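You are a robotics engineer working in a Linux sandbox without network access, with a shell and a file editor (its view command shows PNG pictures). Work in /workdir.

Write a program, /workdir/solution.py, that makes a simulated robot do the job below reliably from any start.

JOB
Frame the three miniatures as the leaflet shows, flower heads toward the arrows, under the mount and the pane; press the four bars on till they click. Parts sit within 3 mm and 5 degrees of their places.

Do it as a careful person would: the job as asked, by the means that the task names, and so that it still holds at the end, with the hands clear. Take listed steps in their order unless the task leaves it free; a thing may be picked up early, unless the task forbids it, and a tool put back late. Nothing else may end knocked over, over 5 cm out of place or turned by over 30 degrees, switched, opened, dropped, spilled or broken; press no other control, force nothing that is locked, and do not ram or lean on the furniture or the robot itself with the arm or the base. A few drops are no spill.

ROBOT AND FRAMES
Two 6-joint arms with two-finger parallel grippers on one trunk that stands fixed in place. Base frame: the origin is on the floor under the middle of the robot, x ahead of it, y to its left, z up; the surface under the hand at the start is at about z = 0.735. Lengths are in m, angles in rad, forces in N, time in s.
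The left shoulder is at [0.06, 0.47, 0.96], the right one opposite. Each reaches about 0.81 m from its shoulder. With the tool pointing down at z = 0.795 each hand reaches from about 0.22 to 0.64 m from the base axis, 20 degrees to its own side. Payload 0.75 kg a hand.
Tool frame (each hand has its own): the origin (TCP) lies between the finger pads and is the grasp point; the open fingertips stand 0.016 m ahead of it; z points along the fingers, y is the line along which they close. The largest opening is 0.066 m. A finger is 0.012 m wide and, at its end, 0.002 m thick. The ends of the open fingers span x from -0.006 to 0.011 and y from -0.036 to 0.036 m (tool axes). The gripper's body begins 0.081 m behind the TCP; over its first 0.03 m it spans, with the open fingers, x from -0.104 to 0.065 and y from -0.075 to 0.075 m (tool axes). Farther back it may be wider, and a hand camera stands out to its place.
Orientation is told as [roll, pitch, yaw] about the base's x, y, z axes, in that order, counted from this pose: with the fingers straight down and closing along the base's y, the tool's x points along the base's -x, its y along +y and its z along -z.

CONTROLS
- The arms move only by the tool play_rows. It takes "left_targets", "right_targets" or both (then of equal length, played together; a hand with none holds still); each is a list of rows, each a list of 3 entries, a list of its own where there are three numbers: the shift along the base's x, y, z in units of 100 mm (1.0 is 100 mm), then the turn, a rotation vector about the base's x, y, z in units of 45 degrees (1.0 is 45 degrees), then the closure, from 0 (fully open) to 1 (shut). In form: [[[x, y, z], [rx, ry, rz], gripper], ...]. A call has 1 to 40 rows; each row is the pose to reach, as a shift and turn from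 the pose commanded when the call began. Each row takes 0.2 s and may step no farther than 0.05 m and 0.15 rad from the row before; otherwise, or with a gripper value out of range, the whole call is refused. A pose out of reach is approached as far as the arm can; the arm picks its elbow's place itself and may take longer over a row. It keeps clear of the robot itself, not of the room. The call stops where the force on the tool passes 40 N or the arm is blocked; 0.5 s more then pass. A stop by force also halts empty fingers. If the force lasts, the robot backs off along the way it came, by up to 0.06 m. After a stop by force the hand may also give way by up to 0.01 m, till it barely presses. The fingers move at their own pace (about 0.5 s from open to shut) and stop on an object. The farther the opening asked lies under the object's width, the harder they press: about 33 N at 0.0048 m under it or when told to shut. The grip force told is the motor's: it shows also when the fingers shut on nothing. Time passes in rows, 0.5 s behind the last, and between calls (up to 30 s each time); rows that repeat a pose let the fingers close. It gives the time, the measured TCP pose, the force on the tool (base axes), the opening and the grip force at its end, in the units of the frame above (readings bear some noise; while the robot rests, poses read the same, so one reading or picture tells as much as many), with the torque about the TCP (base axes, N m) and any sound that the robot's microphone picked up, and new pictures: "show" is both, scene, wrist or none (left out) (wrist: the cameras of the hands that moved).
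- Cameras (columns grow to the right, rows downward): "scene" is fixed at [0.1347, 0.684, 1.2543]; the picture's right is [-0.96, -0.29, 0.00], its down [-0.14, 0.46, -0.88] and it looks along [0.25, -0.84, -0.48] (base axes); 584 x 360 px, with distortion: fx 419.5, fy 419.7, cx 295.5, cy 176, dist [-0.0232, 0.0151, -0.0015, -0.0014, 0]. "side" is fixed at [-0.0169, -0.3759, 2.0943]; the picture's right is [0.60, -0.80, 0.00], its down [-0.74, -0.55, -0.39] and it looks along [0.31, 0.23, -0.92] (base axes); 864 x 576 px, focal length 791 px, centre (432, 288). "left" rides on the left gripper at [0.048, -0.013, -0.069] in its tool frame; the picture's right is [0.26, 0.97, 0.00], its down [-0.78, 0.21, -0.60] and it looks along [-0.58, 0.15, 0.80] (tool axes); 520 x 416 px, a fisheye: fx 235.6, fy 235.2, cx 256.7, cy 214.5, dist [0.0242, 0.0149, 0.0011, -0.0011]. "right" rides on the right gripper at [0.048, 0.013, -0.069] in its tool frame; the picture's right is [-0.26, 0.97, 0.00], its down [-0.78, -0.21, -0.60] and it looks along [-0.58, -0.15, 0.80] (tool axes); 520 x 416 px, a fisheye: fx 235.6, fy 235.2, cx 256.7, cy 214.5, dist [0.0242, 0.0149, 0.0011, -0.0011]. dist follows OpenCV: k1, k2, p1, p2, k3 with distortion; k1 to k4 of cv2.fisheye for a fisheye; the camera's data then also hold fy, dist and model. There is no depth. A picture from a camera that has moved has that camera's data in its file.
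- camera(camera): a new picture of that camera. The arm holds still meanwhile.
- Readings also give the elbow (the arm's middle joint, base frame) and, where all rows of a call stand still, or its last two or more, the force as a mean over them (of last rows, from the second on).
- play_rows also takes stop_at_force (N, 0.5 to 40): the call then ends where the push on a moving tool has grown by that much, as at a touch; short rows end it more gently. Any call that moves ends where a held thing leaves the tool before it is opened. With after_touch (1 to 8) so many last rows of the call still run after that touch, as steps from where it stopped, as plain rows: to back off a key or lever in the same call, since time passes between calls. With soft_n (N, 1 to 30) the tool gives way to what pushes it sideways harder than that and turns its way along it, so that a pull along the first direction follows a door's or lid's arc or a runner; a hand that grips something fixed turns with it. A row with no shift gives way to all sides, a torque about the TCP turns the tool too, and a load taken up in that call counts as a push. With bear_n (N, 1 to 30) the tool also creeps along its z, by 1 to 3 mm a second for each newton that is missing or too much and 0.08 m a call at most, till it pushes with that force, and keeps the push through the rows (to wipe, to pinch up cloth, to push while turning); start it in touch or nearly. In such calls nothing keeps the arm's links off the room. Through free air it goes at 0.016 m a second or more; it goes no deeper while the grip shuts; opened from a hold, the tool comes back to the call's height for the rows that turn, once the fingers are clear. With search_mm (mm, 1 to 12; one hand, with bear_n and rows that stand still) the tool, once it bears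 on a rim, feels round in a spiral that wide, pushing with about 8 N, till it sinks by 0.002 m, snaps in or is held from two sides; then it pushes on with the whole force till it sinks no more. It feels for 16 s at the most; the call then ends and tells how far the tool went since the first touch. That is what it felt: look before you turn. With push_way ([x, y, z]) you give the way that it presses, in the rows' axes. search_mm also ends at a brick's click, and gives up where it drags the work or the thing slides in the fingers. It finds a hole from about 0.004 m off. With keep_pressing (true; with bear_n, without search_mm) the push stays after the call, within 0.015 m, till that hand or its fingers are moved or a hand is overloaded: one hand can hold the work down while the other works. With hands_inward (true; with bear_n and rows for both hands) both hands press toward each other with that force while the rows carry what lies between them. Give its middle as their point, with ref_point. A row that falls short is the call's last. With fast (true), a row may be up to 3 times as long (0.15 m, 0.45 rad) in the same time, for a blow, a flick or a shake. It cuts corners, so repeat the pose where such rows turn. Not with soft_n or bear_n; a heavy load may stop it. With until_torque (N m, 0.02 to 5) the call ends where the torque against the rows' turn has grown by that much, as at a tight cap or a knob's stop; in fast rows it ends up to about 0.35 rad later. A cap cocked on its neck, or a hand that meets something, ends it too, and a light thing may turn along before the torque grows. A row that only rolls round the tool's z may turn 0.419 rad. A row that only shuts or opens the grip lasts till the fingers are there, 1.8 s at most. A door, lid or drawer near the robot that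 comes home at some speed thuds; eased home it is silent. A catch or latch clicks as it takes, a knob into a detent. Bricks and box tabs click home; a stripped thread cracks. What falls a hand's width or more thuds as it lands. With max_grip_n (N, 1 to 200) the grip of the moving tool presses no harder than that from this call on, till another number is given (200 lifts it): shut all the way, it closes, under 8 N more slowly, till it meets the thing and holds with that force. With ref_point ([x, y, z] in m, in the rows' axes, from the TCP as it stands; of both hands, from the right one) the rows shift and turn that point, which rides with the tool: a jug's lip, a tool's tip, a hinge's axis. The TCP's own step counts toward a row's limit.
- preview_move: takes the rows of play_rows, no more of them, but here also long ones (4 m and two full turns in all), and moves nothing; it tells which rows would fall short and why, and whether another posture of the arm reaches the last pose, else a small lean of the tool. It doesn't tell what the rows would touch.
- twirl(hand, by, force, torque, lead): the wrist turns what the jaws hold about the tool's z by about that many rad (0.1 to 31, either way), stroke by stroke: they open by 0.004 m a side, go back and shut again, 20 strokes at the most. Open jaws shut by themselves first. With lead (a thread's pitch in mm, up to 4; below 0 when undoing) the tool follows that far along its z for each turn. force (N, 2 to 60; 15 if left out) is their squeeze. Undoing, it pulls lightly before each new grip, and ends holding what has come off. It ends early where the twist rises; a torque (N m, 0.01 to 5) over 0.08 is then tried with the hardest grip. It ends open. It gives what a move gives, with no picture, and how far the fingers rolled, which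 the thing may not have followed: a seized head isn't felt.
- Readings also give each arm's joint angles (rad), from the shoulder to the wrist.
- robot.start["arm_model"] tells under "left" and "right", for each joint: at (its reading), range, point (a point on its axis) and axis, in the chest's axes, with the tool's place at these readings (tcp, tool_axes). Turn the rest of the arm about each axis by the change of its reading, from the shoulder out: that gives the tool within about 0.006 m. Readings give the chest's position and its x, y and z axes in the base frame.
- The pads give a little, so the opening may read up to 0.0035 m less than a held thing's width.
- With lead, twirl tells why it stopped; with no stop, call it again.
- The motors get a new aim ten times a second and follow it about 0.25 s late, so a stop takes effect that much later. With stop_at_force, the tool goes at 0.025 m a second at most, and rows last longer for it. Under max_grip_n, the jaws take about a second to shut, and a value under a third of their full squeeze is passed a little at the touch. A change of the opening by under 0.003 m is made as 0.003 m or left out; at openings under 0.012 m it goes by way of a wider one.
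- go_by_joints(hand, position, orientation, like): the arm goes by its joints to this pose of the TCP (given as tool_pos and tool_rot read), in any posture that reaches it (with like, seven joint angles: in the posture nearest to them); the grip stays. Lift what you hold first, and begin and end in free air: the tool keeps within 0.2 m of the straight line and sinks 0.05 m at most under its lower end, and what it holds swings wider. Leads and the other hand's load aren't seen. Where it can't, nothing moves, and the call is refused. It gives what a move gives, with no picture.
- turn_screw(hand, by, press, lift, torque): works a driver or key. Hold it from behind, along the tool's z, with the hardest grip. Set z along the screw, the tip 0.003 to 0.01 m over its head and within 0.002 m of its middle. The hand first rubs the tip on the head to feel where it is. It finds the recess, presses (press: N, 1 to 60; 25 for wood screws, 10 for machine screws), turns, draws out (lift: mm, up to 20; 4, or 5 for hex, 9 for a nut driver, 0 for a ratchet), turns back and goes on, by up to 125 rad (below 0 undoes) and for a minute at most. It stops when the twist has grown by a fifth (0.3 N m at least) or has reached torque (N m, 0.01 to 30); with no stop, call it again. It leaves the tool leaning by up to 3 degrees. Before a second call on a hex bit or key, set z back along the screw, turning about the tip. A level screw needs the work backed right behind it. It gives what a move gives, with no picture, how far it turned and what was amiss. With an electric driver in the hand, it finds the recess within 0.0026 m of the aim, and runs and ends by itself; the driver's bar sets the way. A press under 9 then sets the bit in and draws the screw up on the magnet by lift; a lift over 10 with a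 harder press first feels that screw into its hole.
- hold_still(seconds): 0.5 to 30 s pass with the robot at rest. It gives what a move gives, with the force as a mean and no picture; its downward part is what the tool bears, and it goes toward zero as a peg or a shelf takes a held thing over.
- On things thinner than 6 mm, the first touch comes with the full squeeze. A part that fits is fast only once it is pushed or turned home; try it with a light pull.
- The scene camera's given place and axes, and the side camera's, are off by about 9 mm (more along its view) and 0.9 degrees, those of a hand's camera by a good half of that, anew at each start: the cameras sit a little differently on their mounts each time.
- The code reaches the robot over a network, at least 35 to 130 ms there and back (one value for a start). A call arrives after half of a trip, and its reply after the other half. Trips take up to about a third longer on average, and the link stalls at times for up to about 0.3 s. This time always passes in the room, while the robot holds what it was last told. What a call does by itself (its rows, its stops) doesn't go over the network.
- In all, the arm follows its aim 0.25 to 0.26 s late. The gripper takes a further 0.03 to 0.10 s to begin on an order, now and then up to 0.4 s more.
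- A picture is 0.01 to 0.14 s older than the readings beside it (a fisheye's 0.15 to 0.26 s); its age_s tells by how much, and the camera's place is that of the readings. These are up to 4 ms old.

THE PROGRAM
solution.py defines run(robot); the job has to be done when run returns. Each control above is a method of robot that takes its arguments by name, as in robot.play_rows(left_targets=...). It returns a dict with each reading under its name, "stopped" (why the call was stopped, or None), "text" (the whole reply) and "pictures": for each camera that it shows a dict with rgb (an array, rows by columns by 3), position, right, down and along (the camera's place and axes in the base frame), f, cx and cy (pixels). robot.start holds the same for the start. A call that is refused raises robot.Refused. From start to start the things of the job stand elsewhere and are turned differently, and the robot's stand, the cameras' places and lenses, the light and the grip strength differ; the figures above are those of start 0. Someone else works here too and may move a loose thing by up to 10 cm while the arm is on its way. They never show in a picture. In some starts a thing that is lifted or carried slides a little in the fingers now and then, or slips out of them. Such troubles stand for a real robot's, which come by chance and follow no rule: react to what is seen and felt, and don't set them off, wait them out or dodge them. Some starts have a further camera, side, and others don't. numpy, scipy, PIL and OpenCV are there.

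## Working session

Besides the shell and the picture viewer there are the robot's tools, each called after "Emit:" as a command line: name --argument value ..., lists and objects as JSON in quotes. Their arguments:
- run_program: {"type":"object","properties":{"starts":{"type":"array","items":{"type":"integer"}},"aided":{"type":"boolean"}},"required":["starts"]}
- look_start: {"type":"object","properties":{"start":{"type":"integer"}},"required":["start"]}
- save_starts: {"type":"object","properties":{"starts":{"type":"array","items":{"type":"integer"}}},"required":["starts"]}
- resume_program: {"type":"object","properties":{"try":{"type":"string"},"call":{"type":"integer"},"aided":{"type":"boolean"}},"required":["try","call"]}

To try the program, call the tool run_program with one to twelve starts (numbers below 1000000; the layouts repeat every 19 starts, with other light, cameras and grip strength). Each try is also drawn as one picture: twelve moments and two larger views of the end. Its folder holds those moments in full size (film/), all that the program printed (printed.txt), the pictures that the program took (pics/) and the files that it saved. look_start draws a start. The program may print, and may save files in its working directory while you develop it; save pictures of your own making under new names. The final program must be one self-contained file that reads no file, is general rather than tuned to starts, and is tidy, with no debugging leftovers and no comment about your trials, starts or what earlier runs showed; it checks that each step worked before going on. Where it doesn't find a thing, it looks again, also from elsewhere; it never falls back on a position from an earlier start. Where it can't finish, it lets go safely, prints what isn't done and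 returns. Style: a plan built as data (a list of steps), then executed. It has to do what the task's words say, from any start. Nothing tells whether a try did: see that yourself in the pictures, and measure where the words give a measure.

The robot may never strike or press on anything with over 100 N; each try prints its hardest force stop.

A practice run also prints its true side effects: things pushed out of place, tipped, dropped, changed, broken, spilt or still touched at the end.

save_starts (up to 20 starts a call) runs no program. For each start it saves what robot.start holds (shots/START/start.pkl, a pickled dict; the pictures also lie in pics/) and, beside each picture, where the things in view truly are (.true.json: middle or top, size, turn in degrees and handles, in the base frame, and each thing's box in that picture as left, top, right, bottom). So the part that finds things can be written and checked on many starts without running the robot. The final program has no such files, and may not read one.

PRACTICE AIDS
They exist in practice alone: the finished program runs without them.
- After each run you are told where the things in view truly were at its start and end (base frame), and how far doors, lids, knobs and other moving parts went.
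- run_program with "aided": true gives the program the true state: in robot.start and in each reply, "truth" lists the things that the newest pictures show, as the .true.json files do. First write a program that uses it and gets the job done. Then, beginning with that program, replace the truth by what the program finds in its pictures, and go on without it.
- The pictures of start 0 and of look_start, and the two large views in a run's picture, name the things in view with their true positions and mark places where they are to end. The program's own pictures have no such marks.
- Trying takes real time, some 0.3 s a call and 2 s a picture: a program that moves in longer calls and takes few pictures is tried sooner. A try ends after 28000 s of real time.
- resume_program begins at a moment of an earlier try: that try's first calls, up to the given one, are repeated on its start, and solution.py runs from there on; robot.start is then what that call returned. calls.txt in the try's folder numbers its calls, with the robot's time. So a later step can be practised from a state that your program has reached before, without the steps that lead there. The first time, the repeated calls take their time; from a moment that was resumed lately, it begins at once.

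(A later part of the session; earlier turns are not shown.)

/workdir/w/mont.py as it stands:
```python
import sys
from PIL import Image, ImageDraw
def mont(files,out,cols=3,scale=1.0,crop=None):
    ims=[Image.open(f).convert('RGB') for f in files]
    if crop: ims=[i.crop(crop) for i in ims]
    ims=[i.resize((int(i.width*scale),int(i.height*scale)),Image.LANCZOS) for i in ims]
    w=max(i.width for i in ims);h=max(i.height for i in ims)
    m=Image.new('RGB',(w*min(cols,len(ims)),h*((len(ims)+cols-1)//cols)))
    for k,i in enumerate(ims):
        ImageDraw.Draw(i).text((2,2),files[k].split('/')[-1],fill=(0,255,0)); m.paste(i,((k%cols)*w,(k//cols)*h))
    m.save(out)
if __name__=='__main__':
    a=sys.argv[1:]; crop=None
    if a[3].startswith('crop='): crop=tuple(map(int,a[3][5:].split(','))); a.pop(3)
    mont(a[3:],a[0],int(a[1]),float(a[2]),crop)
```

```bash
cd /workdir; cat src/j_job.py w/dbg.py w/dev.py w/mk.sh
```

```text
# ---------------------------------------------------------------- the job

TABLE_SPOTS = [(0.3, -0.03), (0.51, -0.08), (0.52, -0.28), (0.55, -0.47), (0.3, -0.42), (0.3, -0.22),
               (0.3, 0.1), (0.48, 0.2), (0.48, 0.38), (0.3, 0.35)]
WAYS_TO_LOOK = [(0.235, 0), (0.19, 35 * DEG), (0.19, -35 * DEG)]


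class Framer(Worker):
    """The steps of the job, each of which makes one attempt."""

    def knows(self, things):
        return all(thing in self.scene.things for thing in things)

    def look_at(self, spot, distance, yaw, lean=None):
        """Looks at a spot of the table. Gives the hand and its picture, or nothing if no hand gets there."""
        axes = leaning_down(yaw, -np.interp(spot[0], (0.3, 0.65), (0, 33 * DEG)) if lean is None else lean)
        tool = pose((max(spot[0], 0.28), spot[1], TABLE) - distance * axes[:, 2], axes)
        nearest = sorted(self.hands, key=lambda hand: abs(hand.chain.shoulder[1] - spot[1]))
        for hand in [hand for hand in nearest if hand.load()] or nearest:
            room = distances(carry(tool, hand.bulk()), self.scene.besides(hand.load())).min()
            if room > 0.012 and strain(hand, hand.chain.wrist(tool)) < np.inf and hand.can_take(tool, FULL_OPENING):
                self.travel(hand, tool, FULL_OPENING)
                return hand, self.look(hand)[0]
        return None, None

    def find(self, things, also=()):
        """Looks for things, first where they were lost and then all over the table, and for some more on the way."""
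        lost = [thing.lost_at[:2, 3] for thing in things if thing.lost_at is not None and not self.knows([thing])]
        stops = [(spot, way, ()) for spot in lost for way in WAYS_TO_LOOK]
        stops += [(spot, way, () if way[1] else also) for way in WAYS_TO_LOOK for spot in TABLE_SPOTS]
        for spot, way, extra in stops:
            missing = [thing for thing in (*extra, *things) if not self.knows([thing])]
            if not missing:
                return
            hand, view = self.look_at(spot, *way)
            for thing in missing if hand else ():
                low, high = np.add(spot, (-0.17, -0.25)), np.add(spot, (0.3, 0.25))
                if thing is self.kit.leaflet:
                    low, high = self.kit.frame.now()[:2, 3] + [(0, -0.2), (0.3, 0.2)]
                if self.scene.discover(hand, view, thing, low, high):
                    self.kit.front = min(self.kit.front, carry(thing.now(), thing.shape.hull)[:, 0].min() + 5 * MM)
        if not self.knows(things):
            raise Trouble("not found: " + ", ".join(thing.name for thing in things if not self.knows([thing])))

    def find_parts(self):
        kit = self.kit
        self.find(kit.parts, kit.boards)
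        pictures = np.median([part.now()[:3, 3] for part in (*kit.miniatures, kit.mount, kit.pane)], 0)
        for board in kit.boards:
            if self.knows([board]) and not any(part.seated for part in kit.parts):
                if norm(board.now()[:3, 3] - pictures) < 0.15:
                    board.shape = board_shape(stands=True)

    def read_leaflet(self):
        """Gives each miniature the seat in which the leaflet's drawing from above shows its flower."""
        leaflet, hues = self.kit.leaflet, []
        for distance, yaw in ((0.165, 0), (0.18, 20 * DEG), (0.18, -20 * DEG)):
            foot = carry(leaflet.now(), DRAWN_WINDOWS[1] * X_AXIS)
            hand, view = self.look_at(foot[:2], distance, yaw, -40 * DEG)
            at = hand and inv(hand.camera()) @ leaflet.now()
            if hand and view.shows(view.project(carry(at, DRAWN_WINDOWS))).all():
                hues.append(leaflet.hues(view, at))
                scores = {order: np.mean(hues, 0)[order, range(3)].sum() for order in itertools.permutations(range(3))}
                second, best = sorted(scores, key=scores.get)[-2:]
                if scores[best] > scores[second] + 0.03:
                    for miniature, window in zip(self.kit.miniatures, best):
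                        miniature.seats = (flat((window - 1) * 60 * MM, 0, 13.8 * MM),)
                    return
        self.lose(leaflet, "could not be read")

    def overreach(self, reach):
        """How far the frame lies beyond where the nearer arm, stretched so far, gets to its middle."""
        x, y, _ = self.kit.frame.now()[:3, 3]
        ahead, across, _ = min((np.abs((x, y, 0) - hand.chain.shoulder) for hand in self.hands), key=norm)
        return ahead - np.sqrt(reach ** 2 - (across - 0.085) ** 2)

    def pull_frame(self):
        """Draws the frame toward the robot by its near wall, as far as is needed and there is room."""
        frame = self.kit.frame
        for part in filter(None, (hand.load() for hand in self.hands)):
            self.put_down(part)
        others = [thing for thing in self.scene.besides(frame, self.kit.table) if thing.holder is not frame]
        outline = carry(frame.now(), frame.shape.points * (1, 1, 0.2))
        pulls = np.linspace(self.overreach(0.555), self.overreach(0.575), 6)
        pull = next((pull for pull in pulls if distances(outline - pull * X_AXIS, others).min() > 6 * MM), pulls[-1])
        point = np.array([0, -39, 38 if any(bar.seated and bar.pose[1, 3] < -0.03 for bar in self.kit.bars) else 13.8]) * MM
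        hand, axes = self.toucher(frame, [point])
        self.touch(hand, axes, frame, point)
        start = hand.now()
        self.rub(hand, [-share * pull * X_AXIS for share in np.linspace(0, 1, 5)])
        self.scene.put(frame, pose(gap(start, hand.now())[:3] * (1, 1, 0)) @ frame.pose, frame.lying(5, 4))
        self.lift_off(hand)

    def next_leg(self, part):
        taken = [bar.pose[:3, 3] for bar in self.kit.bars if bar.seated]
        goals = [(self.kit.frame, seat) for seat in part.seats if all(norm(seat[:3, 3] - spot) > 0.02 for spot in taken)]
        cost, leg = route(self.scene, part, goals)
        if cost > 2 * LEG_COST:
            cost, leg = route(self.scene, part, goals, resting_places(self.scene, self.kit, part))
        if leg is None:
            raise Trouble(f"there is no way to bring the {part.name} to its place")
        return leg

    def bring(self, part):
        """Carries a part to its seat, or to a resting place on the way there."""
        if part.holder not in self.hands or not self.knows([part]):
            self.pick(part, self.next_leg(part))
        leg = self.next_leg(part)
        snaps = leg.hand.arm.snaps
        self.lay(part, leg)
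        self.release(part, leg)
        if leg.support is self.kit.frame:
            aside, _, highest = part.misfit(leg.target())
            part.fast = isinstance(part, Bar) and leg.hand.arm.snaps > snaps
            part.seated = part.fast or (aside < 2.2 * MM and highest < part.proud + 2 * MM)

    def feel_pane(self):
        """Feels whether the pane lies lower than the frame's rim, and rubs it in while it doesn't."""
        frame, pane = self.kit.frame, self.kit.pane
        rim, middle = np.array([(30, -39, 25), (0, 0, 24)]) * MM
        hand, axes = self.toucher(frame, [rim, middle])
        level = self.touch(hand, axes, frame, rim)
        for size in (4 * MM, 6 * MM, 0):
            pane.fast = self.touch(hand, axes, frame, middle) < level - 0.4 * MM
            if pane.fast or not size:
                break
            track = np.array([(1, 1, 0), (-1, 1, 0), (-1, -1, 0), (1, -1, 0), (1, 1, 0), (0, 0, 0)])
            self.rub(hand, size * track @ frame.now()[:3, :3].T)
            self.lift_off(hand)
        pane.seated = pane.fast
        self.lift_off(hand)

    def press(self, bar):
        """Pushes a bar down, harder and harder, until it clicks."""
        top = bar.shape.size * Z_AXIS
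        hand, axes = self.toucher(bar, [top])
        arm, snaps = hand.arm, hand.arm.snaps
        self.touch(hand, axes, bar, top)
        start, aim = hand.now(), arm.aim
        for depth in np.arange(3, 37, 3) * MM:
            if arm.snaps > snaps or norm(gap(start, hand.now())[:3]) > 6 * MM or not arm.play([raised(aim, -depth)]):
                break
        bar.seated = bar.fast = arm.snaps > snaps
        if bar.fast:
            seat = min(bar.seats, key=lambda seat: bar.misfit(self.kit.frame.now() @ seat)[0])
            self.scene.put(bar, seat, spread(0.4, 0.2), self.kit.frame)
        else:
            hand.shunned.append(start)
            self.scene.loosen(bar, spread(1, 1))
        self.lift_off(hand)

    def withdraw(self):
        """Puts down what is still held and takes both hands clear."""
        for hand in sorted(self.hands, key=lambda hand: hand.load() is None):
            for _ in range(3):
                with suppress(Trouble, hand.robot.Refused):
                    if hand.load():
                        self.put_down(hand.load())
                    self.park(hand)
                    break


@dataclass
class Step:
    name: str
    attempt: Callable
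    done: Callable
    tries: int


def make_plan(framer):
    kit = framer.kit

    def laying(part):
        return Step(f"lay the {part.name} in", partial(framer.bring, part), lambda: part.seated, 14)

    def pressing(bar):
        return Step(f"press the {bar.name} on", partial(framer.press, bar), lambda: bar.fast, 6)

    return [
        Step("find the frame", partial(framer.find, [kit.frame]), lambda: framer.knows([kit.frame]), 3),
        Step("find the leaflet", partial(framer.find, [kit.leaflet]), lambda: framer.knows([kit.leaflet]), 3),
        Step("read the leaflet", framer.read_leaflet, lambda: all(part.seats for part in kit.miniatures), 3),
        Step("find the parts", framer.find_parts, lambda: framer.knows(kit.parts), 3),
        Step("bring the frame within reach", framer.pull_frame, lambda: framer.overreach(0.58) < 0, 5),
        *map(laying, (*kit.miniatures, kit.mount, kit.pane)),
        Step("feel that the pane lies flat", framer.feel_pane, lambda: kit.pane.fast, 5),
        *(step for bar in kit.bars for step in (laying(bar), pressing(bar))),
    ]


def run(robot):
    framer = Framer(robot)
    plan = make_plan(framer)
    while (step := next((step for step in plan if not step.done()), None)) and step.tries:
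        try:
            step.attempt()
        except (Trouble, robot.Refused) as trouble:
            print(f"{step.name}: {trouble}")
        step.tries -= not step.done()
    framer.withdraw()
    print("Not done: " + "; ".join(step.name for step in plan if not step.done()) if step else "Done.")
import pickle,time,re,traceback
np.set_printoptions(suppress=True,precision=1,linewidth=220)
def draw(v,items,s=2,gamma=.7):
    im=cv2.resize((255*(v.rgb[...,::-1].clip(0,255)/255)**gamma).astype(np.uint8),None,fx=s,fy=s,interpolation=cv2.INTER_CUBIC)
    for sh,at,hid in items:
        idx,px,n,c,w=v.edges(sh,at,hid)
        if not len(idx): continue
        o,st=v.steps(px,n,c,2,1.0); ok=((np.abs(o)<.7)&(st>0)).any(1)
        for p,k in zip(px,ok): cv2.circle(im,tuple(np.rint(((p+.5)*s-.5)*16).astype(int)),14,(0,255,0) if k else (0,0,255),-1,cv2.LINE_AA,4)
    return im
DBG=dict(n=0,fits=[],leg=None,part=None,phase='',t=0,calls=0,truth={},nudges=0)
nm=lambda t:''.join(w[:(1 if w in('first','second','one','other') else 5)] for w in t.name.split()[:2] if w!='miniature')
_match=Scene.match
def match(self,hand,view,thing,extra=0,start=None):
    fit,acc=_match(self,hand,view,thing,extra,start); rec=[thing,fit,self.hiders(hand,thing),False,six_of(inv(self.sight(hand,thing)[0])@fit.pose),np.ndim(extra)>0]
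    DBG['fits'].append(rec)
    def accept(): rec[3]=True; acc()
    return fit,accept
Scene.match=match
_look=Worker.look
def look(self,hand,*a):
    DBG['fits']=[]; view,fits=_look(self,hand,*a); DBG['n']+=1; n=DBG['n']
    recs=[r for r in DBG['fits'] if (fits[r[0]] is r[1] if r[0] in fits else not r[5])]
    s=' '.join('%s%s%s:%d/%.2f%s'%(nm(t),'' if ok else '=' if t in fits else '!','W'*wide,f.found,f.share,'' if max(norm(e[:3])*1e3,norm(e[3:])/DEG)<1 else '(%.1fmm,%.1fd)'%(norm(e[:3])*1e3,norm(e[3:])/DEG)) for t,f,h,ok,e,wide in recs if f.found>6 or t in a)
    print(' L%d t=%.0f c%d n%d %s'%(n,DBG['t'],DBG['calls'],DBG['nudges'],s),end=''); DBG['nudges']=0
    p,leg=DBG['part'],DBG['leg']
    if DBG['phase'] in('pick','lay','release'):
        if p.holder is hand: e=six_of(inv(leg.grip)@inv(p.pose)); print('\n     held',e[:3]*1e3,e[3:]/DEG,end='')
        elif DBG['phase']=='pick': e=gap(p.now()@leg.grip,hand.now()); print('\n     tool',e[:3]*1e3,e[3:]/DEG,end='')
        if DBG['phase']!='pick': e=six_of(inv(leg.target())@p.now()); print('  part',e[:3]*1e3,e[3:]/DEG,'F',np.array(hand.arm.reply[hand.side+'_contact_force']),end='')
        print(' w %.1f'%(hand.arm.opening*1e3),end='')
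    print()
    cv2.imwrite('L%03d.jpg'%n,draw(view,[(t.shape,f.pose,h) for t,f,h,ok,e,wide in recs]))
    pickle.dump(dict(side=hand.side,camera=hand.camera(),tool=hand.now(),opening=hand.arm.opening,mount=hand.lens.mount,call=DBG['calls'],things={t.name:(t.now(),t.holder and getattr(t.holder,'name','hand')) for t in self.scene.things},rgb=cv2.imencode('.png',view.rgb.astype(np.uint8))[1]),open('L%03d.pkl'%n,'wb'))
    return view,fits
Worker.look=look
def wrap(name):
    f=getattr(Worker,name)
    def g(self,part,leg):
        DBG.update(part=part,leg=leg,phase=name)
        if name!='release': print('==',name,part.name,leg.hand.side,'grip',leg.grip[:3,3]*1e3,'lean %.0f roll %.0f'%(np.arcsin(leg.grip[2,0])/DEG,np.arcsin(leg.grip[2,1])/DEG),'on',leg.support.name,'from',part.now()[:3,3]*1e3,'to',leg.target()[:3,3]*1e3)
        try: return f(self,part,leg)
        finally: DBG['phase']=''
    setattr(Worker,name,g)
for _n in('pick','lay','release'): wrap(_n)
_touch=Worker.touch
def touch(self,hand,axes,thing,point):
    print('== touch',thing.name,point*1e3,hand.side,'lean %.0f'%(np.arccos(-axes[2,2])/DEG)); DBG['phase']='touch'; z=_touch(self,hand,axes,thing,point)
    print('   tips',carry(inv(thing.now())@hand.now(),FINGERTIPS)*1e3,'z %.2f'%(z*1e3),'F',hand.arm.reply[hand.side+'_contact_force']); DBG.update(phase='push',p0=hand.now(),hand=hand); return z
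Worker.touch=touch
_lift=Worker.lift_off
def lift_off(self,hand): DBG['phase']=''; print(); _lift(self,hand)
Worker.lift_off=lift_off
_nudge=Worker.nudge
def nudge(self,*a,**k): DBG['nudges']+=1; _nudge(self,*a,**k)
Worker.nudge=nudge
_disc=Scene.discover
def discover(self,hand,view,thing,*a,**k):
    ok=_disc(self,hand,view,thing,*a,**k)
    if ok: print('   found',thing.name,thing.now()[:3,3]*1e3,'%.0f'%(yaw_of(thing.now())/DEG),'tilt %.0f'%(np.arccos(thing.now()[2,2])/DEG))
    return ok
Scene.discover=discover
_hues=Leaflet.hues
def hues(self,view,at): h=_hues(self,view,at); print('   hues',(h*100).round(0).tolist()); return h
Leaflet.hues=hues
class Spy:
    def __init__(s,r): s.r=r; s.start=r.start; s.Refused=r.Refused
    def __getattr__(s,n):
        def f(**k):
            rep=getattr(s.r,n)(**k); DBG['calls']+=1; DBG['t']=rep.get('t',DBG['t'])
            for l in rep['text'].split('\n'):
                if re.search('heard|stopped|short by',l): print('   >> c%d'%DBG['calls'],l[:200])
            for t in rep.get('truth',()) if n=='camera' else ():
                key=t['name']; c=np.array(t['centre']); old=DBG['truth'].setdefault(key,[])
                if all(norm(c-o)>.006 for o in old):
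                    held=DBG['part'] is not None and isinstance(DBG['part'].holder,Hand) and DBG['part'].name.split()[-2:][0] in key and DBG['part'] in DBG['W'].scene.things
                    if len(old)>=1+('bar' in key and 'board' not in key) and not held: print('   TRUTH',key,c*1e3,t['yaw'],t['tilt'])
                    if not held: old.append(c)
            return rep
        return f
_take=Arm.take
def take(self,reply):
    _take(self,reply)
    if DBG['phase']=='push' and DBG['hand'].arm is self: print('  ',gap(DBG['p0'],DBG['hand'].now())[:3]*1e3,'%.0fN'%reply[self.side+'_contact_force'][2],end='')
Arm.take=take
_init=Worker.__init__
def init(self,robot): _init(self,robot); DBG['W']=self
Worker.__init__=init
_run=run
def run(robot):
    t0=time.time()
    try: _run(Spy(robot))
    except Exception: traceback.print_exc(file=__import__('sys').stdout)
    print('robot time %.0f real %.0f cpu %.0f looks %d'%(DBG['t'],time.time()-t0,time.process_time(),DBG['n']))
import sys,pickle,glob,time,json; sys.path.insert(0,'/workdir/w')
for f in sorted(glob.glob('/workdir/src/[a-y]_*.py')): exec(compile(open(f).read(),f,'exec'))
np.set_printoptions(suppress=True,precision=2,linewidth=200)
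from kin import rmat,Kin,J6
def campose(d): return pose(d['position'],squared_up(np.array([d['right'],d['down'],d['along']]).T))
def draw(v,items,s=2,gamma=.7):
    im=cv2.resize((255*(v.rgb[...,::-1].clip(0,255)/255)**gamma).astype(np.uint8),None,fx=s,fy=s,interpolation=cv2.INTER_CUBIC)
    m=cv2.resize(v.clear.astype(np.uint8),None,fx=s,fy=s,interpolation=cv2.INTER_NEAREST)
    cv2.drawContours(im,cv2.findContours(m,cv2.RETR_LIST,cv2.CHAIN_APPROX_NONE)[0],-1,(255,120,0),1)
    for it in items:
        sh,at=it[:2]; hid=it[2] if len(it)>2 else ()
        idx,px,n,c,w=v.edges(sh,at,hid)
        if not len(idx): continue
        o,st=v.steps(px,n,c,2,1.0); ok=((np.abs(o)<.7)&(st>0)).any(1)
        for p,k in zip(px,ok): cv2.circle(im,tuple(np.rint(((p+.5)*s-.5)*16).astype(int)),16 if s>1.5 else 8,(0,255,0) if k else (0,0,255),-1,cv2.LINE_AA,4)
    return im
def sheet(ims,out,cols=3):
    ims=list(ims)
    while len(ims)%cols and len(ims)>cols: ims.append(ims[0]*0)
    cv2.imwrite(out,np.vstack([np.hstack(ims[k:k+cols]) for k in range(0,len(ims),cols)]))
def toolpose(r,h): return pose(r[h+'_tool_pos'],rmat(r[h+'_tool_rot']))
def lenses(st):
    o={}
    for h in('left','right'):
        o[h]=Lens(st['pictures'][h],toolpose(st,h)); assert o[h].calibrate(st['pictures'][h]['rgb'],st[h+'_grip_width'])
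    return o
#!/bin/bash
# mk.sh test.py : solution.py = sources + test
cd /workdir; python3 - "$@" <<'P'
import sys,glob,re
s='\n\n\n'.join(open(f).read().strip() for f in sorted(glob.glob('src/[a-y]_*.py'))+sys.argv[1:])+'\n'
open('solution.py','w').write(re.sub(r'\n{4,}','\n\n\n',s))
P
python3 -c "import ast;ast.parse(open('/workdir/solution.py').read())"
```

```bash
cd /workdir; ls runs; ls runs/012_start1 | head -20; grep -n "" runs/012_start1/printed.txt | awk -F: '$0 ~ /L11[0-9]|L1[2-5][0-9]|==|>>|press|lay the|find|TRUTH/' | tail -75 | cut -c1-260
```

```text
002_start5
003_start5
004_start1
004_start15
004_start8
005_start7
006_start7
007_start1
008_start1
009_start1
010_start1
011_start20
011_start21
011_start22
011_start24
011_start26
011_start29
011_start30
011_start34
011_start35
011_start38
012_start1
L001.jpg
L001.pkl
L002.jpg
L002.pkl
L003.jpg
L003.pkl
L004.jpg
L004.pkl
L005.jpg
L005.pkl
L006.jpg
L006.pkl
L007.jpg
L007.pkl
L008.jpg
L008.pkl
L009.jpg
L009.pkl
L010.jpg
L010.pkl
242: L114 t=437 c366 n0 frame:62/1.00 mount:55/0.58 leafl:78/0.99 flong:117/0.97 oboard:12/1.00 oboard:12/1.00 sshort:21/0.69
244:   [0.4 0.2 0.2] 10N   [0.6 0.4 0.1] 16N   [ 0.9  1.  -0. ] 18N   [ 1.4  1.4 -0. ] 20N   [ 2.2  2.3 -0.2] 22N   >> c377 heard: snap
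246:   TRUTH pink cosmos miniature [403.  34. 752.] -85.0 0
247:   TRUTH purple agapanthus miniature [407. -24. 752.] -85.0 0
248: L115 t=449 c379 n5 frameW:69/0.85(4.9mm,0.2d) mount:84/0.88 leafl:102/1.00 flong:125/0.91 oboard:12/1.00 oboard:11/0.93 sshort:22/0.71
249:== pick second long bar right grip [-51.   0.  19.] lean 10 roll 0 on frame from [ 399.3 -320.8  740.8] to [446.9 -25.  760.6]
250: L116 t=455 c381 n0 frame:74/0.91(1.3mm,0.3d) mount:37/0.75 leafl:33/0.95 fshort:19/0.78 flong:10/0.93 slong:226/0.99 oboard:74/1.00 oboard:75/1.00 sshort:73/0.90
252: L117 t=457 c383 n0 frame:69/0.85 mount:32/0.70 leafl:12/1.00 slong:208/0.99 oboard:54/1.00 oboard:54/1.00 sshort:95/0.83
254: L118 t=461 c387 n2 frame:58/0.94 mount:32/0.81 leafl!:8/0.85 slong:196/0.98 oboard:47/1.00 oboard:47/1.00 sshort:79/0.72
256: L119 t=467 c394 n6 frame:49/0.93 mount:24/0.86 slong:188/0.85 oboard:42/1.00 oboard:42/1.00 sshort:53/0.67
258: L120 t=467 c395 n0 frame:50/0.93 mount:24/0.86 slong:177/0.80 oboard:42/1.00 oboard:42/1.00 sshort:58/0.73
260: L121 t=468 c397 n0 slong=:161/0.89 frame:44/0.94 mount:12/0.81 fshort!:8/0.30 oboard:42/1.00 oboard:42/1.00 sshort:61/0.73
262: L122 t=470 c399 n0 slong=:163/0.88 frame:57/0.90 mount:14/0.64 leafl!:9/0.82 oboard:47/1.00 oboard:47/1.00 sshort:95/0.80
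264:== lay second long bar right grip [-51.    0.1  18.5] lean 10 roll -0 on frame from [ 399.1 -320.   769.1] to [447.4 -25.1 760.2]
265: L123 t=477 c401 n0 slong:154/0.92(0.4mm,1.2d) frame!:0/0.00 mount:17/0.67 leafl:26/0.93 flong:231/0.96 oboard:33/1.00 oboard:33/1.00
267: L124 t=478 c403 n0 slong=:151/0.90 frame!:8/1.00 mount:29/0.67 leafl:27/0.90 flong:182/0.88 oboard:33/1.00 oboard:33/1.00
269: L125 t=487 c412 n8 slong=:146/0.86 frame!:8/1.00 mount:71/0.80 leafl:25/0.89 flong:166/0.89 oboard:14/1.00 oboard:13/0.94
271: L126 t=488 c414 n1 slong=:141/0.84 frame!:9/1.00 mount:70/0.80 leafl:25/0.89 flong:167/0.90 oboard:12/1.00 oboard:12/1.00
273: L127 t=490 c416 n1 slong=:123/0.78 frame:10/1.00 mount:80/0.73 leafl:23/0.96 flong:148/0.86 oboard:16/1.00 oboard:16/1.00
275:   TRUTH long frame bar [444. -21. 768.] 95.0 0
276: L128 t=494 c419 n0 frame:20/1.00 mount:69/0.82 leafl:24/1.00 flong:223/0.99 slong:153/0.73(1.4mm,0.5d) oboard:54/1.00 oboard:54/1.00  part [-0.4 -0.1  1.3] [-0.4 -0.3 -0.1] F [ 2.4  1.6 -6.7] w 28.3
277:== touch second long bar [ 0.   0.  13.2] right lean 15
278: L129 t=497 c421 n0 frame:47/1.00(1.1mm,0.2d) mount!:31/0.52 leafl:76/1.00 fshort:24/0.71 flong:156/0.96 slong!:95/0.45 oboard:33/0.95 oboard:33/0.95
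279: L130 t=498 c423 n0 frame:48/1.00 mount!:19/0.36 leafl:47/1.00 fshort:24/0.71 flong:160/0.94 slong!:80/0.42 oboard:37/0.93 oboard:37/0.93
281:   [ 0.6  0.4 -0.2] 2N   [ 1.1  1.1 -0.2] 4N   [ 1.6  1.5 -0.3] 5N   [ 1.9  2.  -0.9] 8N   [ 2.5  2.6 -0.9] 9N   [ 3.   2.9 -0.8] 8N   [ 3.7  3.9 -1.1] 12N   >> c435 heard: snap
283:   TRUTH triple picture frame [407. -24. 751.] -85.0 0
284:   TRUTH green window mount [408. -25. 756.] -85.0 0
285: L131 t=510 c437 n4 frame:39/1.00 mount!:13/0.29 leafl:81/1.00 fshort:23/0.71 flong:148/0.97 slong!:71/0.47 oboard:21/0.74 oboard:21/0.74
286:== pick first short bar right grip [ 3.8  0.  19. ] lean 0 roll 0 on frame from [ 278.6 -184.   740.3] to [ 418.4 -129.5  760.2]
287: L132 t=514 c439 n0 frame:18/0.62 mount:14/1.00 leafl!:9/0.93 fshortW:81/0.92(1.1mm,2.4d) flong:112/0.85 slong:95/0.82 oboard:39/0.98 oboard:39/0.98 sshort:40/0.93
289: L133 t=516 c441 n0 fshort:112/0.96(0.3mm,1.1d) flong:66/0.87 slong!:8/0.53 oboard:40/1.00 oboard:40/1.00 sshort:43/0.91
291: L134 t=518 c444 n1 fshort:117/0.98 flong:34/0.83 oboard:41/1.00 oboard:41/1.00 sshort:40/0.90
293: L135 t=525 c452 n7 fshort:102/0.71 flong!:8/0.80 oboard:37/0.97 oboard:37/0.97 sshort:36/0.78
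295: L136 t=525 c453 n0 fshort:105/0.74 flong!:8/0.80 oboard:38/1.00 oboard:38/1.00 sshort:36/0.79
297: L137 t=526 c455 n0 fshort=:78/0.78 flong:19/0.82 oboard:31/0.97 oboard:32/1.00 sshort:16/0.72
299: L138 t=528 c457 n0 fshort=:76/0.76 frame:11/0.60 mount:10/0.96 leafl:16/0.96 flong:73/0.85 slong:28/0.77 oboard:39/1.00 oboard:39/1.00 sshort:14/0.79
301:== lay first short bar right grip [ 3.5 -0.1 19.8] lean -0 roll 0 on frame from [ 280.3 -180.4  770.6] to [ 418.6 -129.5  760.2]
302: L139 t=531 c459 n0 fshort=:76/0.76 frameW:41/0.63(4.6mm,0.5d) mount!:38/0.39 leafl:56/1.00 flong!:45/0.22 slong!:85/0.37 oboard:54/1.00 oboard:54/1.00
304:lay the first short bar in: the frame is not where it was
305: L140 t=534 c461 n0 fshort=:87/0.89 mount!:18/0.25 leafl:21/1.00 flong!:48/0.18(1.3mm,0.3d) slong:120/0.81(4.5mm,0.6d) oboard:111/1.00(2.3mm,0.4d) oboard:111/1.00 sshort:40/0.79
306: L141 t=538 c463 n0 fshort=:85/0.86 mount!:9/0.19(16.4mm,2.5d) leafl:97/1.00 flong!:54/0.18(8.7mm,9.1d) slong!:38/0.27(13.2mm,10.6d) oboard:48/1.00 oboard:48/1.00
307: L142 t=542 c465 n0 fshort=:88/0.88 leafl:112/1.00(1.4mm,0.2d) flong!:25/0.21(5.9mm,1.2d) oboard:61/1.00(1.0mm,0.1d) oboard:61/1.00 sshort:28/0.66
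309:== lay first short bar right grip [ 3.5 -0.1 19.8] lean -0 roll 0 on frame from [378.6  -6.6 905. ] to [ 424.8 -101.7  760. ]
310: L143 t=546 c467 n0 fshort=:75/0.75 frameW:40/0.71(9.7mm,1.1d) mount!:10/0.11 leafl:44/1.00 flong!:30/0.16(6.0mm,2.2d) slong!:43/0.25(3.1mm,1.5d) oboard:54/1.00 oboard:54/1.00
312: L144 t=548 c469 n0 fshort=:65/0.65 frame!:0/0.00 mount!:14/0.14 leafl:41/1.00 flong!:60/0.31(6.0mm,2.4d) slong!:38/0.30(7.5mm,2.7d) oboard:49/1.00 oboard:49/1.00
314:lay the first short bar in: the frame is not where it was
315: L145 t=551 c471 n0 fshort=:81/0.83 mount!:14/0.20 leafl:31/1.00 flong!:107/0.42(9.1mm,2.5d) slong!:41/0.29(5.6mm,2.8d) oboard:104/1.00 oboard:104/1.00 sshort:38/0.79
316: L146 t=555 c473 n0 fshort=:85/0.86 mount!:16/0.20(12.0mm,3.8d) leafl:102/1.00 flong!:140/0.48(14.0mm,4.2d) slong!:104/0.52(15.0mm,3.8d) oboard:21/1.00 oboard:21/1.00
317: L147 t=559 c475 n0 fshort=:88/0.90 leafl:23/1.00(1.8mm,0.3d) flong!:10/0.12(2.3mm,0.9d) slong!:15/0.15(2.6mm,0.3d) oboard:43/1.00 oboard:43/1.00 sshort:35/0.79
318: L148 t=562 c477 n0 fshort=:90/0.92 mount!:10/0.19(7.8mm,5.0d) leafl:103/1.00 flong!:12/0.28(12.8mm,9.6d) slong!:41/0.18(3.3mm,8.4d) oboard:66/1.00 oboard:66/1.00
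319: L149 t=566 c479 n0 fshort=:72/0.74 mount!:7/0.22(3.2mm,2.1d) leafl:115/0.99 slong:101/0.72(1.8mm,10.8d) oboard:86/0.99 oboard:86/0.99
320: L150 t=570 c481 n0 fshort=:82/0.82 oboard:55/1.00(1.2mm,0.3d) oboard:55/1.00
321: L151 t=574 c483 n0 fshort=:84/0.85 slong!:7/0.18(4.2mm,0.1d) oboard:100/1.00 oboard:100/1.00 sshort:46/0.81
322: L152 t=578 c485 n0 fshort:89/0.90 mount!:14/0.12(8.4mm,3.0d) leafl:54/1.00 flong!:16/0.08(7.1mm,3.3d) slong!:21/0.12(7.5mm,10.7d) oboard:61/1.00 oboard:61/1.00 sshort:39/0.76
323: L153 t=582 c487 n0 fshort=:85/0.86 leafl:61/1.00 slong!:20/0.20(8.9mm,5.8d) oboard:49/1.00 oboard:49/1.00 sshort:39/0.89
324: L154 t=586 c489 n0 fshort=:89/0.91 mount!:18/0.22(6.8mm,5.3d) leafl:133/1.00 flong!:20/0.26(10.3mm,9.2d) slong!:175/0.51(5.8mm,8.6d) oboard:21/1.00 oboard:21/1.00
325: L155 t=590 c491 n0 fshort=:88/0.89 mount!:7/0.13(2.7mm,2.0d) leafl:45/0.92 flong!:25/0.19(10.1mm,5.9d) slong!:12/0.13(6.2mm,4.7d) oboard:81/1.00 oboard:81/1.00
326: L156 t=595 c493 n0 fshort=:83/0.85 oboard:71/1.00(1.7mm,0.2d) oboard:71/1.00
327: L157 t=599 c495 n0 fshort=:85/0.86 flong!:8/0.11(4.5mm,1.7d) oboard:95/1.00 oboard:95/1.00 sshort:49/0.81
328: L158 t=604 c497 n0 fshort=:92/0.94 leafl:33/1.00(1.1mm,0.2d) slong!:35/0.14(5.0mm,6.6d) oboard:89/1.00 oboard:89/1.00 sshort:57/0.93
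329: L159 t=609 c499 n0 fshort=:91/0.90 leafl:69/1.00(1.2mm,0.1d) slong!:21/0.09(3.9mm,1.3d) oboard:55/1.00 oboard:55/1.00
334:find the frame: not found: frame
340:== lay first short bar right grip [ 3.6 -0.2 19.4] lean 0 roll -0 on frame from [431.4 -83.  937.1] to [ 449.7 -128.5  760. ]
343:lay the first short bar in: the frame is not where it was
348:== lay first short bar right grip [ 3.5 -0.1 19.3] lean -0 roll -0 on frame from [378.1  -9.7 900.8] to [ 425.  -102.2  760. ]
351:lay the first short bar in: the frame is not where it was
357:== lay first short bar right grip [ 3.5  0.  19.4] lean -1 roll -1 on frame from [433.4 -80.7 936.9] to [ 411.6 -130.7  760. ]
360:lay the first short bar in: the frame is not where it was
381:find the frame: not found: frame
386:== lay first short bar right grip [ 3.7 -0.2 19.3] lean -0 roll -0 on frame from [375.2 -11.5 906.7] to [ 426.6 -102.2  760. ]
389:lay the first short bar in: the frame is not where it was
409:find the frame: not found: frame
410:== lay first short bar right grip [ 3.7 -0.2 19.2] lean -0 roll -0 on table from [ 297.8 -215.7  905. ] to [ 260. -100.  735.]
421:   TRUTH short frame bar [257. -98. 741.] -179.0 0
423:Not done: find the frame; lay the first short bar in; press the first short bar on; lay the second short bar in; press the second short bar on
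```

```bash
cd /workdir; python3 w/mont.py /tmp/m.jpg 2 0.8 runs/012_start1/L128.jpg runs/012_start1/L130.jpg runs/012_start1/L131.jpg runs/012_start1/L139.jpg; sed -n 240,246p runs/012_start1/printed.txt | cut -c1-250; sed -n 276,284p runs/012_start1/printed.txt | cut -c1-250
```

```text
== touch first long bar [ 0.   0.  13.2] right lean 5
 L113 t=436 c364 n0 frame:71/1.00 mount!:51/0.53 leafl:104/1.00 flong:128/0.91 oboard:10/0.91 oboard:10/0.91 sshort:22/0.73
 L114 t=437 c366 n0 frame:62/1.00 mount:55/0.58 leafl:78/0.99 flong:117/0.97 oboard:12/1.00 oboard:12/1.00 sshort:21/0.69
   tips [-4.8 -0.5 13. ] z 38.88 F [-6.1, -9.7, 7.5]
   [0.4 0.2 0.2] 10N   [0.6 0.4 0.1] 16N   [ 0.9  1.  -0. ] 18N   [ 1.4  1.4 -0. ] 20N   [ 2.2  2.3 -0.2] 22N   >> c377 heard: snap
   [ 3.   3.3 -1.3] 23N
   TRUTH pink cosmos miniature [403.  34. 752.] -85.0 0
 L128 t=494 c419 n0 frame:20/1.00 mount:69/0.82 leafl:24/1.00 flong:223/0.99 slong:153/0.73(1.4mm,0.5d) oboard:54/1.00 oboard:54/1.00  part [-0.4 -0.1  1.3] [-0.4 -0.3 -0.1] F [ 2.4  1.6 -6.7] w 28.3
== touch second long bar [ 0.   0.  13.2] right lean 15
 L129 t=497 c421 n0 frame:47/1.00(1.1mm,0.2d) mount!:31/0.52 leafl:76/1.00 fshort:24/0.71 flong:156/0.96 slong!:95/0.45 oboard:33/0.95 oboard:33/0.95
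 L130 t=498 c423 n0 frame:48/1.00 mount!:19/0.36 leafl:47/1.00 fshort:24/0.71 flong:160/0.94 slong!:80/0.42 oboard:37/0.93 oboard:37/0.93
   tips [ 5.8 -5.6 14.3] z 40.80 F [3.2, 4.1, -0.2]
   [ 0.6  0.4 -0.2] 2N   [ 1.1  1.1 -0.2] 4N   [ 1.6  1.5 -0.3] 5N   [ 1.9  2.  -0.9] 8N   [ 2.5  2.6 -0.9] 9N   [ 3.   2.9 -0.8] 8N   [ 3.7  3.9 -1.1] 12N   >> c435 heard: snap
   [ 3.9  3.9 -1.9] 13N
   TRUTH triple picture frame [407. -24. 751.] -85.0 0
   TRUTH green window mount [408. -25. 756.] -85.0 0
```

View /tmp/m.jpg

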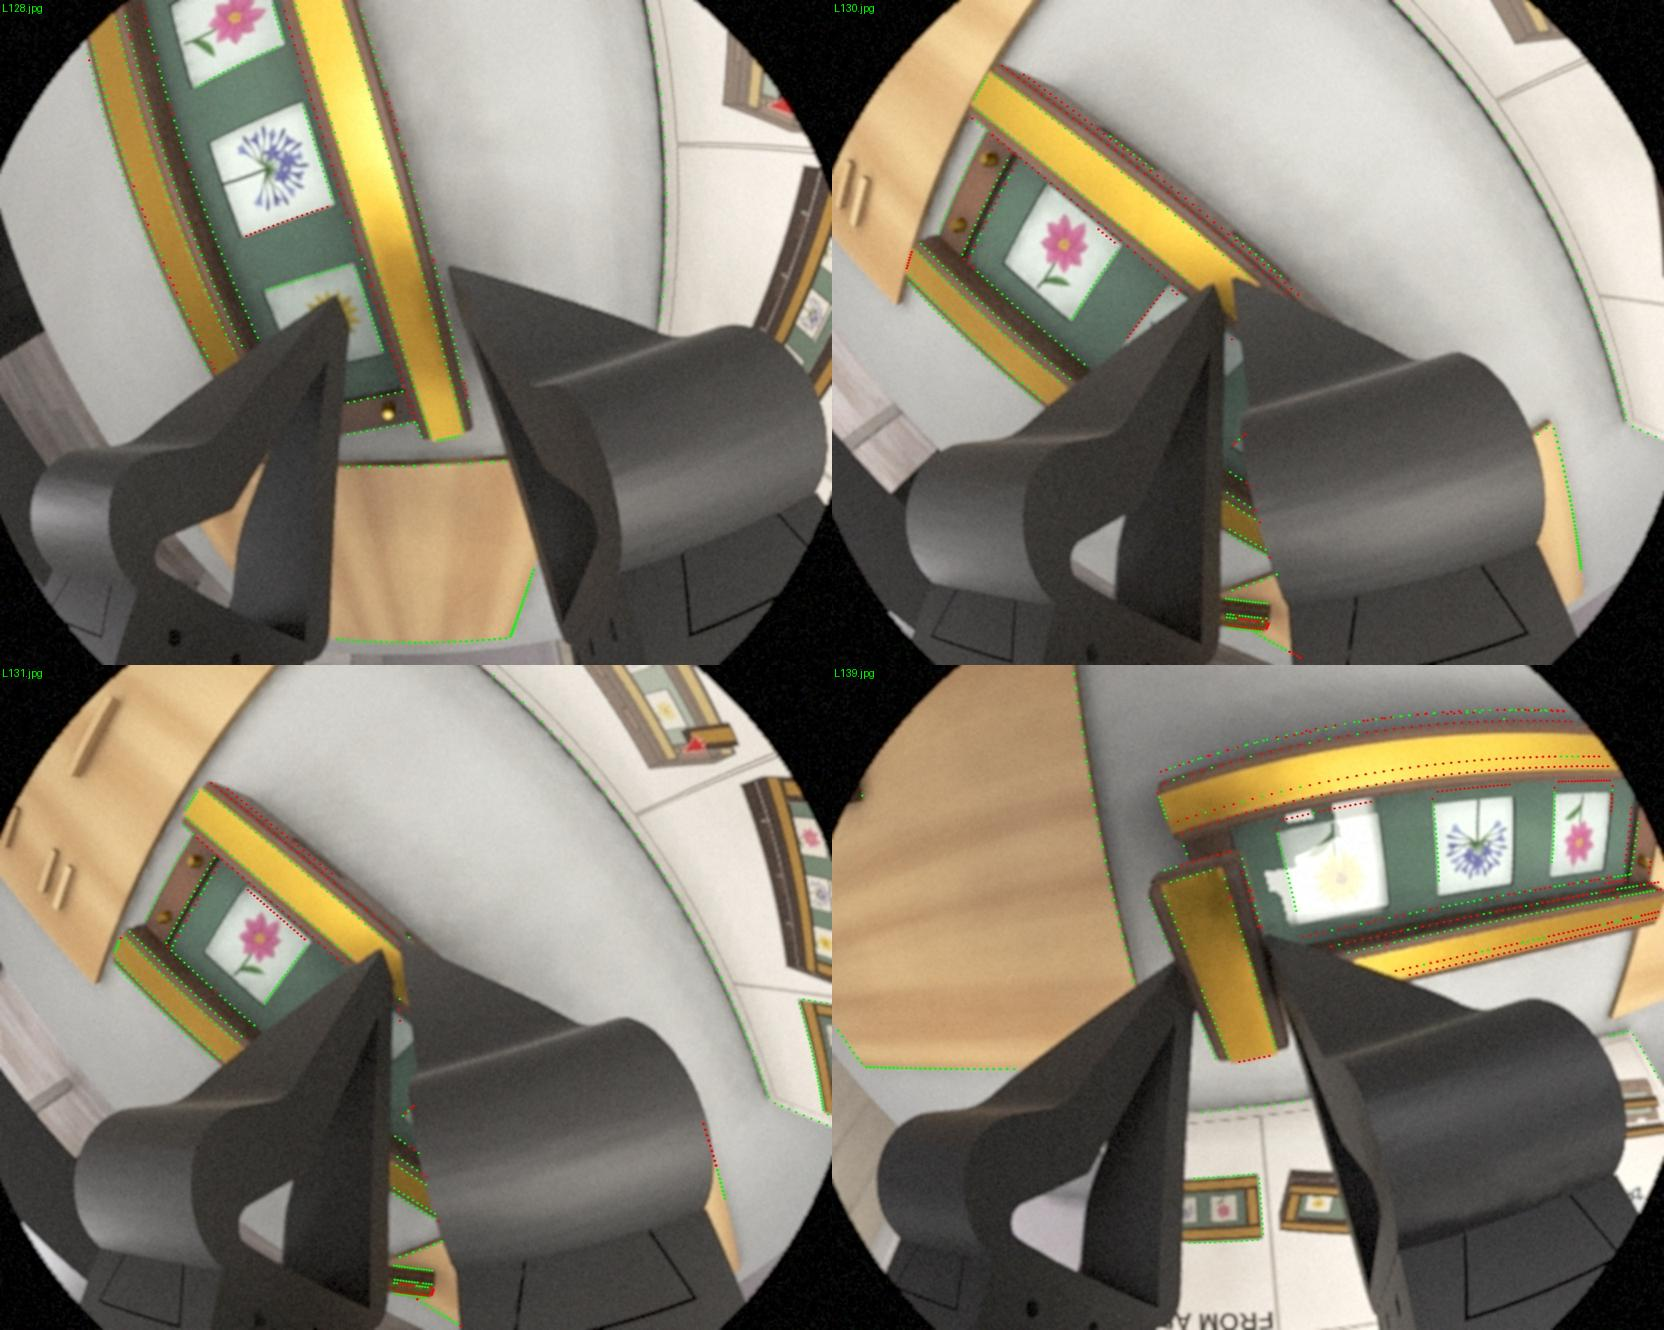

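```bash
cd /workdir; grep -n "== pick mount" runs/012_start1/printed.txt; awk '/== pick mount/,/== pick pane/' runs/012_start1/printed.txt | sed 's/ oboard:[^ ]*//g; s/ leafl[^ ]*//g' | cut -c1-200
```

```text
128:== pick mount left grip [-66.5   0.   13. ] lean 10 roll 0 on frame from [407.9 258.8 750.4] to [406.9 -32.2 755. ]
== pick mount left grip [-66.5   0.   13. ] lean 10 roll 0 on frame from [407.9 258.8 750.4] to [406.9 -32.2 755. ]
 L60 t=249 c179 n0 mount:174/0.82(1.0mm,0.2d) pane!:38/0.49
     tool [ 0.8  0.8 83.8] [-0.5 -1.7  0.4] w 65.8
 L61 t=250 c181 n0 mount:112/0.86 pane:75/0.99
     tool [-5.6  1.7 21.3] [ 0.2  0.7 -0.2] w 65.8
 L62 t=252 c183 n0 mount:118/0.87 pane:71/0.97
     tool [0.3 0.1 9.6] [0.1 0.  0.1] w 65.8
 L63 t=260 c192 n8 mount:114/0.86 pane:65/0.99
     tool [0.1 0.1 1. ] [0.3 0.2 0.1] w 65.8
 L64 t=268 c201 n8 mount:111/0.86 pane:64/1.00
     tool [ 0.7 -1.3  0.2] [ 0.1  0.4 -0.2] w 65.8
 L65 t=269 c203 n0 mount:102/0.85(1.2mm,0.2d) pane:62/0.97
     held [ 1.5 -0.1  0.2] [-0.6 -0.2 -0.2] w 58.9
 L66 t=271 c205 n0 mount=:120/1.00 pane:82/0.99
     held [ 1.5 -0.1  0.2] [-0.6 -0.2 -0.2] w 58.9
== lay mount left grip [-65.    0.1  13.1] lean 10 roll 1 on frame from [407.8 260.  779.5] to [407.  -32.2 755. ]
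 L67 t=275 c207 n0 mount=:107/0.89 frame:81/0.98 pink:27/1.00 flong:17/1.00 purpl:28/1.00 pane:12/1.00
     held [0. 0. 0.] [ 0. -0.  0.]  part [-1.3 -2.  40. ] [-0.5  0.2  0.1] F [-6.   6.3  2.9] w 58.9
 L68 t=277 c209 n0 mount=:106/0.88 frame:104/0.97 pink:33/1.00 flong!:7/1.00 purpl:34/1.00 pane!:8/1.00
     held [0. 0. 0.] [ 0. -0.  0.]  part [-0.9 -1.1 17.5] [-0.4  0.3 -0.2] F [-6.5  7.6  1.9] w 58.9
 L69 t=285 c218 n8 mountW:93/0.70(1.8mm,1.5d) frame:86/0.93 purpl:23/1.00
     held [ 0.4 -0.   0.1] [ 0.1 -1.5  0.2]  part [0.4 0.2 7.3] [ 0.1 -1.3  0.1] F [ 6.7 -7.3 -4.3] w 58.9
 L70 t=287 c220 n1 mountW:67/0.63(1.7mm,3.4d) frame:113/0.99
     held [-0.6 -0.   2.1] [-0.1  1.9  0.1]  part [-0.4 -0.1 -0.8] [-0.4  3.3  0. ] F [-11.3  13.2   2.8] w 58.9
 L71 t=288 c222 n1 mountW:77/0.63(0.9mm,3.0d) frame:98/0.95
     held [-1.7 -0.1  4.5] [0.2 4.9 0.1]  part [0.7 0.3 1.6] [ 0.1  2.7 -0. ] F [ 10.9 -12.7  -2. ] w 58.9
 L72 t=290 c224 n1 mountW:87/0.65(2.6mm,2.6d) frame:107/1.00 flong!:8/1.00
     held [-2.1 -0.1  4.9] [0.4 7.5 0.1]  part [1.1 0.5 2.4] [ 0.3  2.5 -0.1] F [ 9.3 -8.1  1.7] w 58.9
 L73 t=291 c226 n1 mountW:74/0.62(3.6mm,1.0d) frame:153/1.00 flong!:9/0.83
     held [-1.2 -0.1  0.4] [-0.2  6.7  0.2]  part [1.  0.9 1.1] [ 0.8 -0.9  0.2] F [ 7.4 -8.4  0.5] w 58.9
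 L74 t=298 c233 n6 mount=:117/0.82 frame:94/0.86 pink:20/1.00 flong:15/1.00 purpl:21/1.00
     held [-1.2 -0.1  0.4] [-0.2  6.7  0.2]  part [0.5 0.5 8.1] [ 0.3 -0.  -0. ] F [ 0.4 -0.2 -1.8] w 58.9
 L75 t=299 c235 n1 mount=:62/0.65 frame:133/0.88 flong!:7/0.88
     held [-1.2 -0.1  0.4] [-0.2  6.7  0.2]  part [-1.1 -0.7  1.3] [-0.1  0.3  0. ] F [-3.3  4.3  3. ] w 58.9
 L76 t=301 c237 n1 mount:61/0.56(1.1mm,0.7d) frame:150/1.00 flong!:8/1.00
     held [-1.2 -0.1  0.8] [-0.   6.1  0. ]  part [-0.6 -0.2  0.5] [-0.2 -0.4 -0.2] F [-8.4  9.8  6.7] w 58.9
 L77 t=302 c239 n1 mount=:73/0.61 frame:153/1.00 flong!:8/1.00
     held [-1.2 -0.1  0.8] [-0.   6.1  0. ]  part [0.9 0.5 0.4] [-0.4 -0.3 -0.2] F [-11.1  12.5   4.6] w 58.9
   TRUTH green window mount [404. -30. 756.] -85.0 0
 L78 t=305 c242 n0 frame:167/0.99 mount:90/0.55 flong:35/1.00 pane:12/0.97  part [ 1.   0.9 -0.4] [ 0.5 -0.  -0.1] F [-2.3  2.4 -7. ] w 66.0
== pick pane left grip [-9.   0.  12.4] lean 20 roll 0 on frame from [497.6 268.4 750.2] to [407.2 -32.4 757.1]
```

```bash
cd /workdir; python3 w/mont.py /tmp/m.jpg 2 0.9 crop=60,0,960,560 runs/012_start1/L069.jpg runs/012_start1/L072.jpg runs/012_start1/L074.jpg runs/012_start1/L078.jpg
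```

```text
(no output)
```

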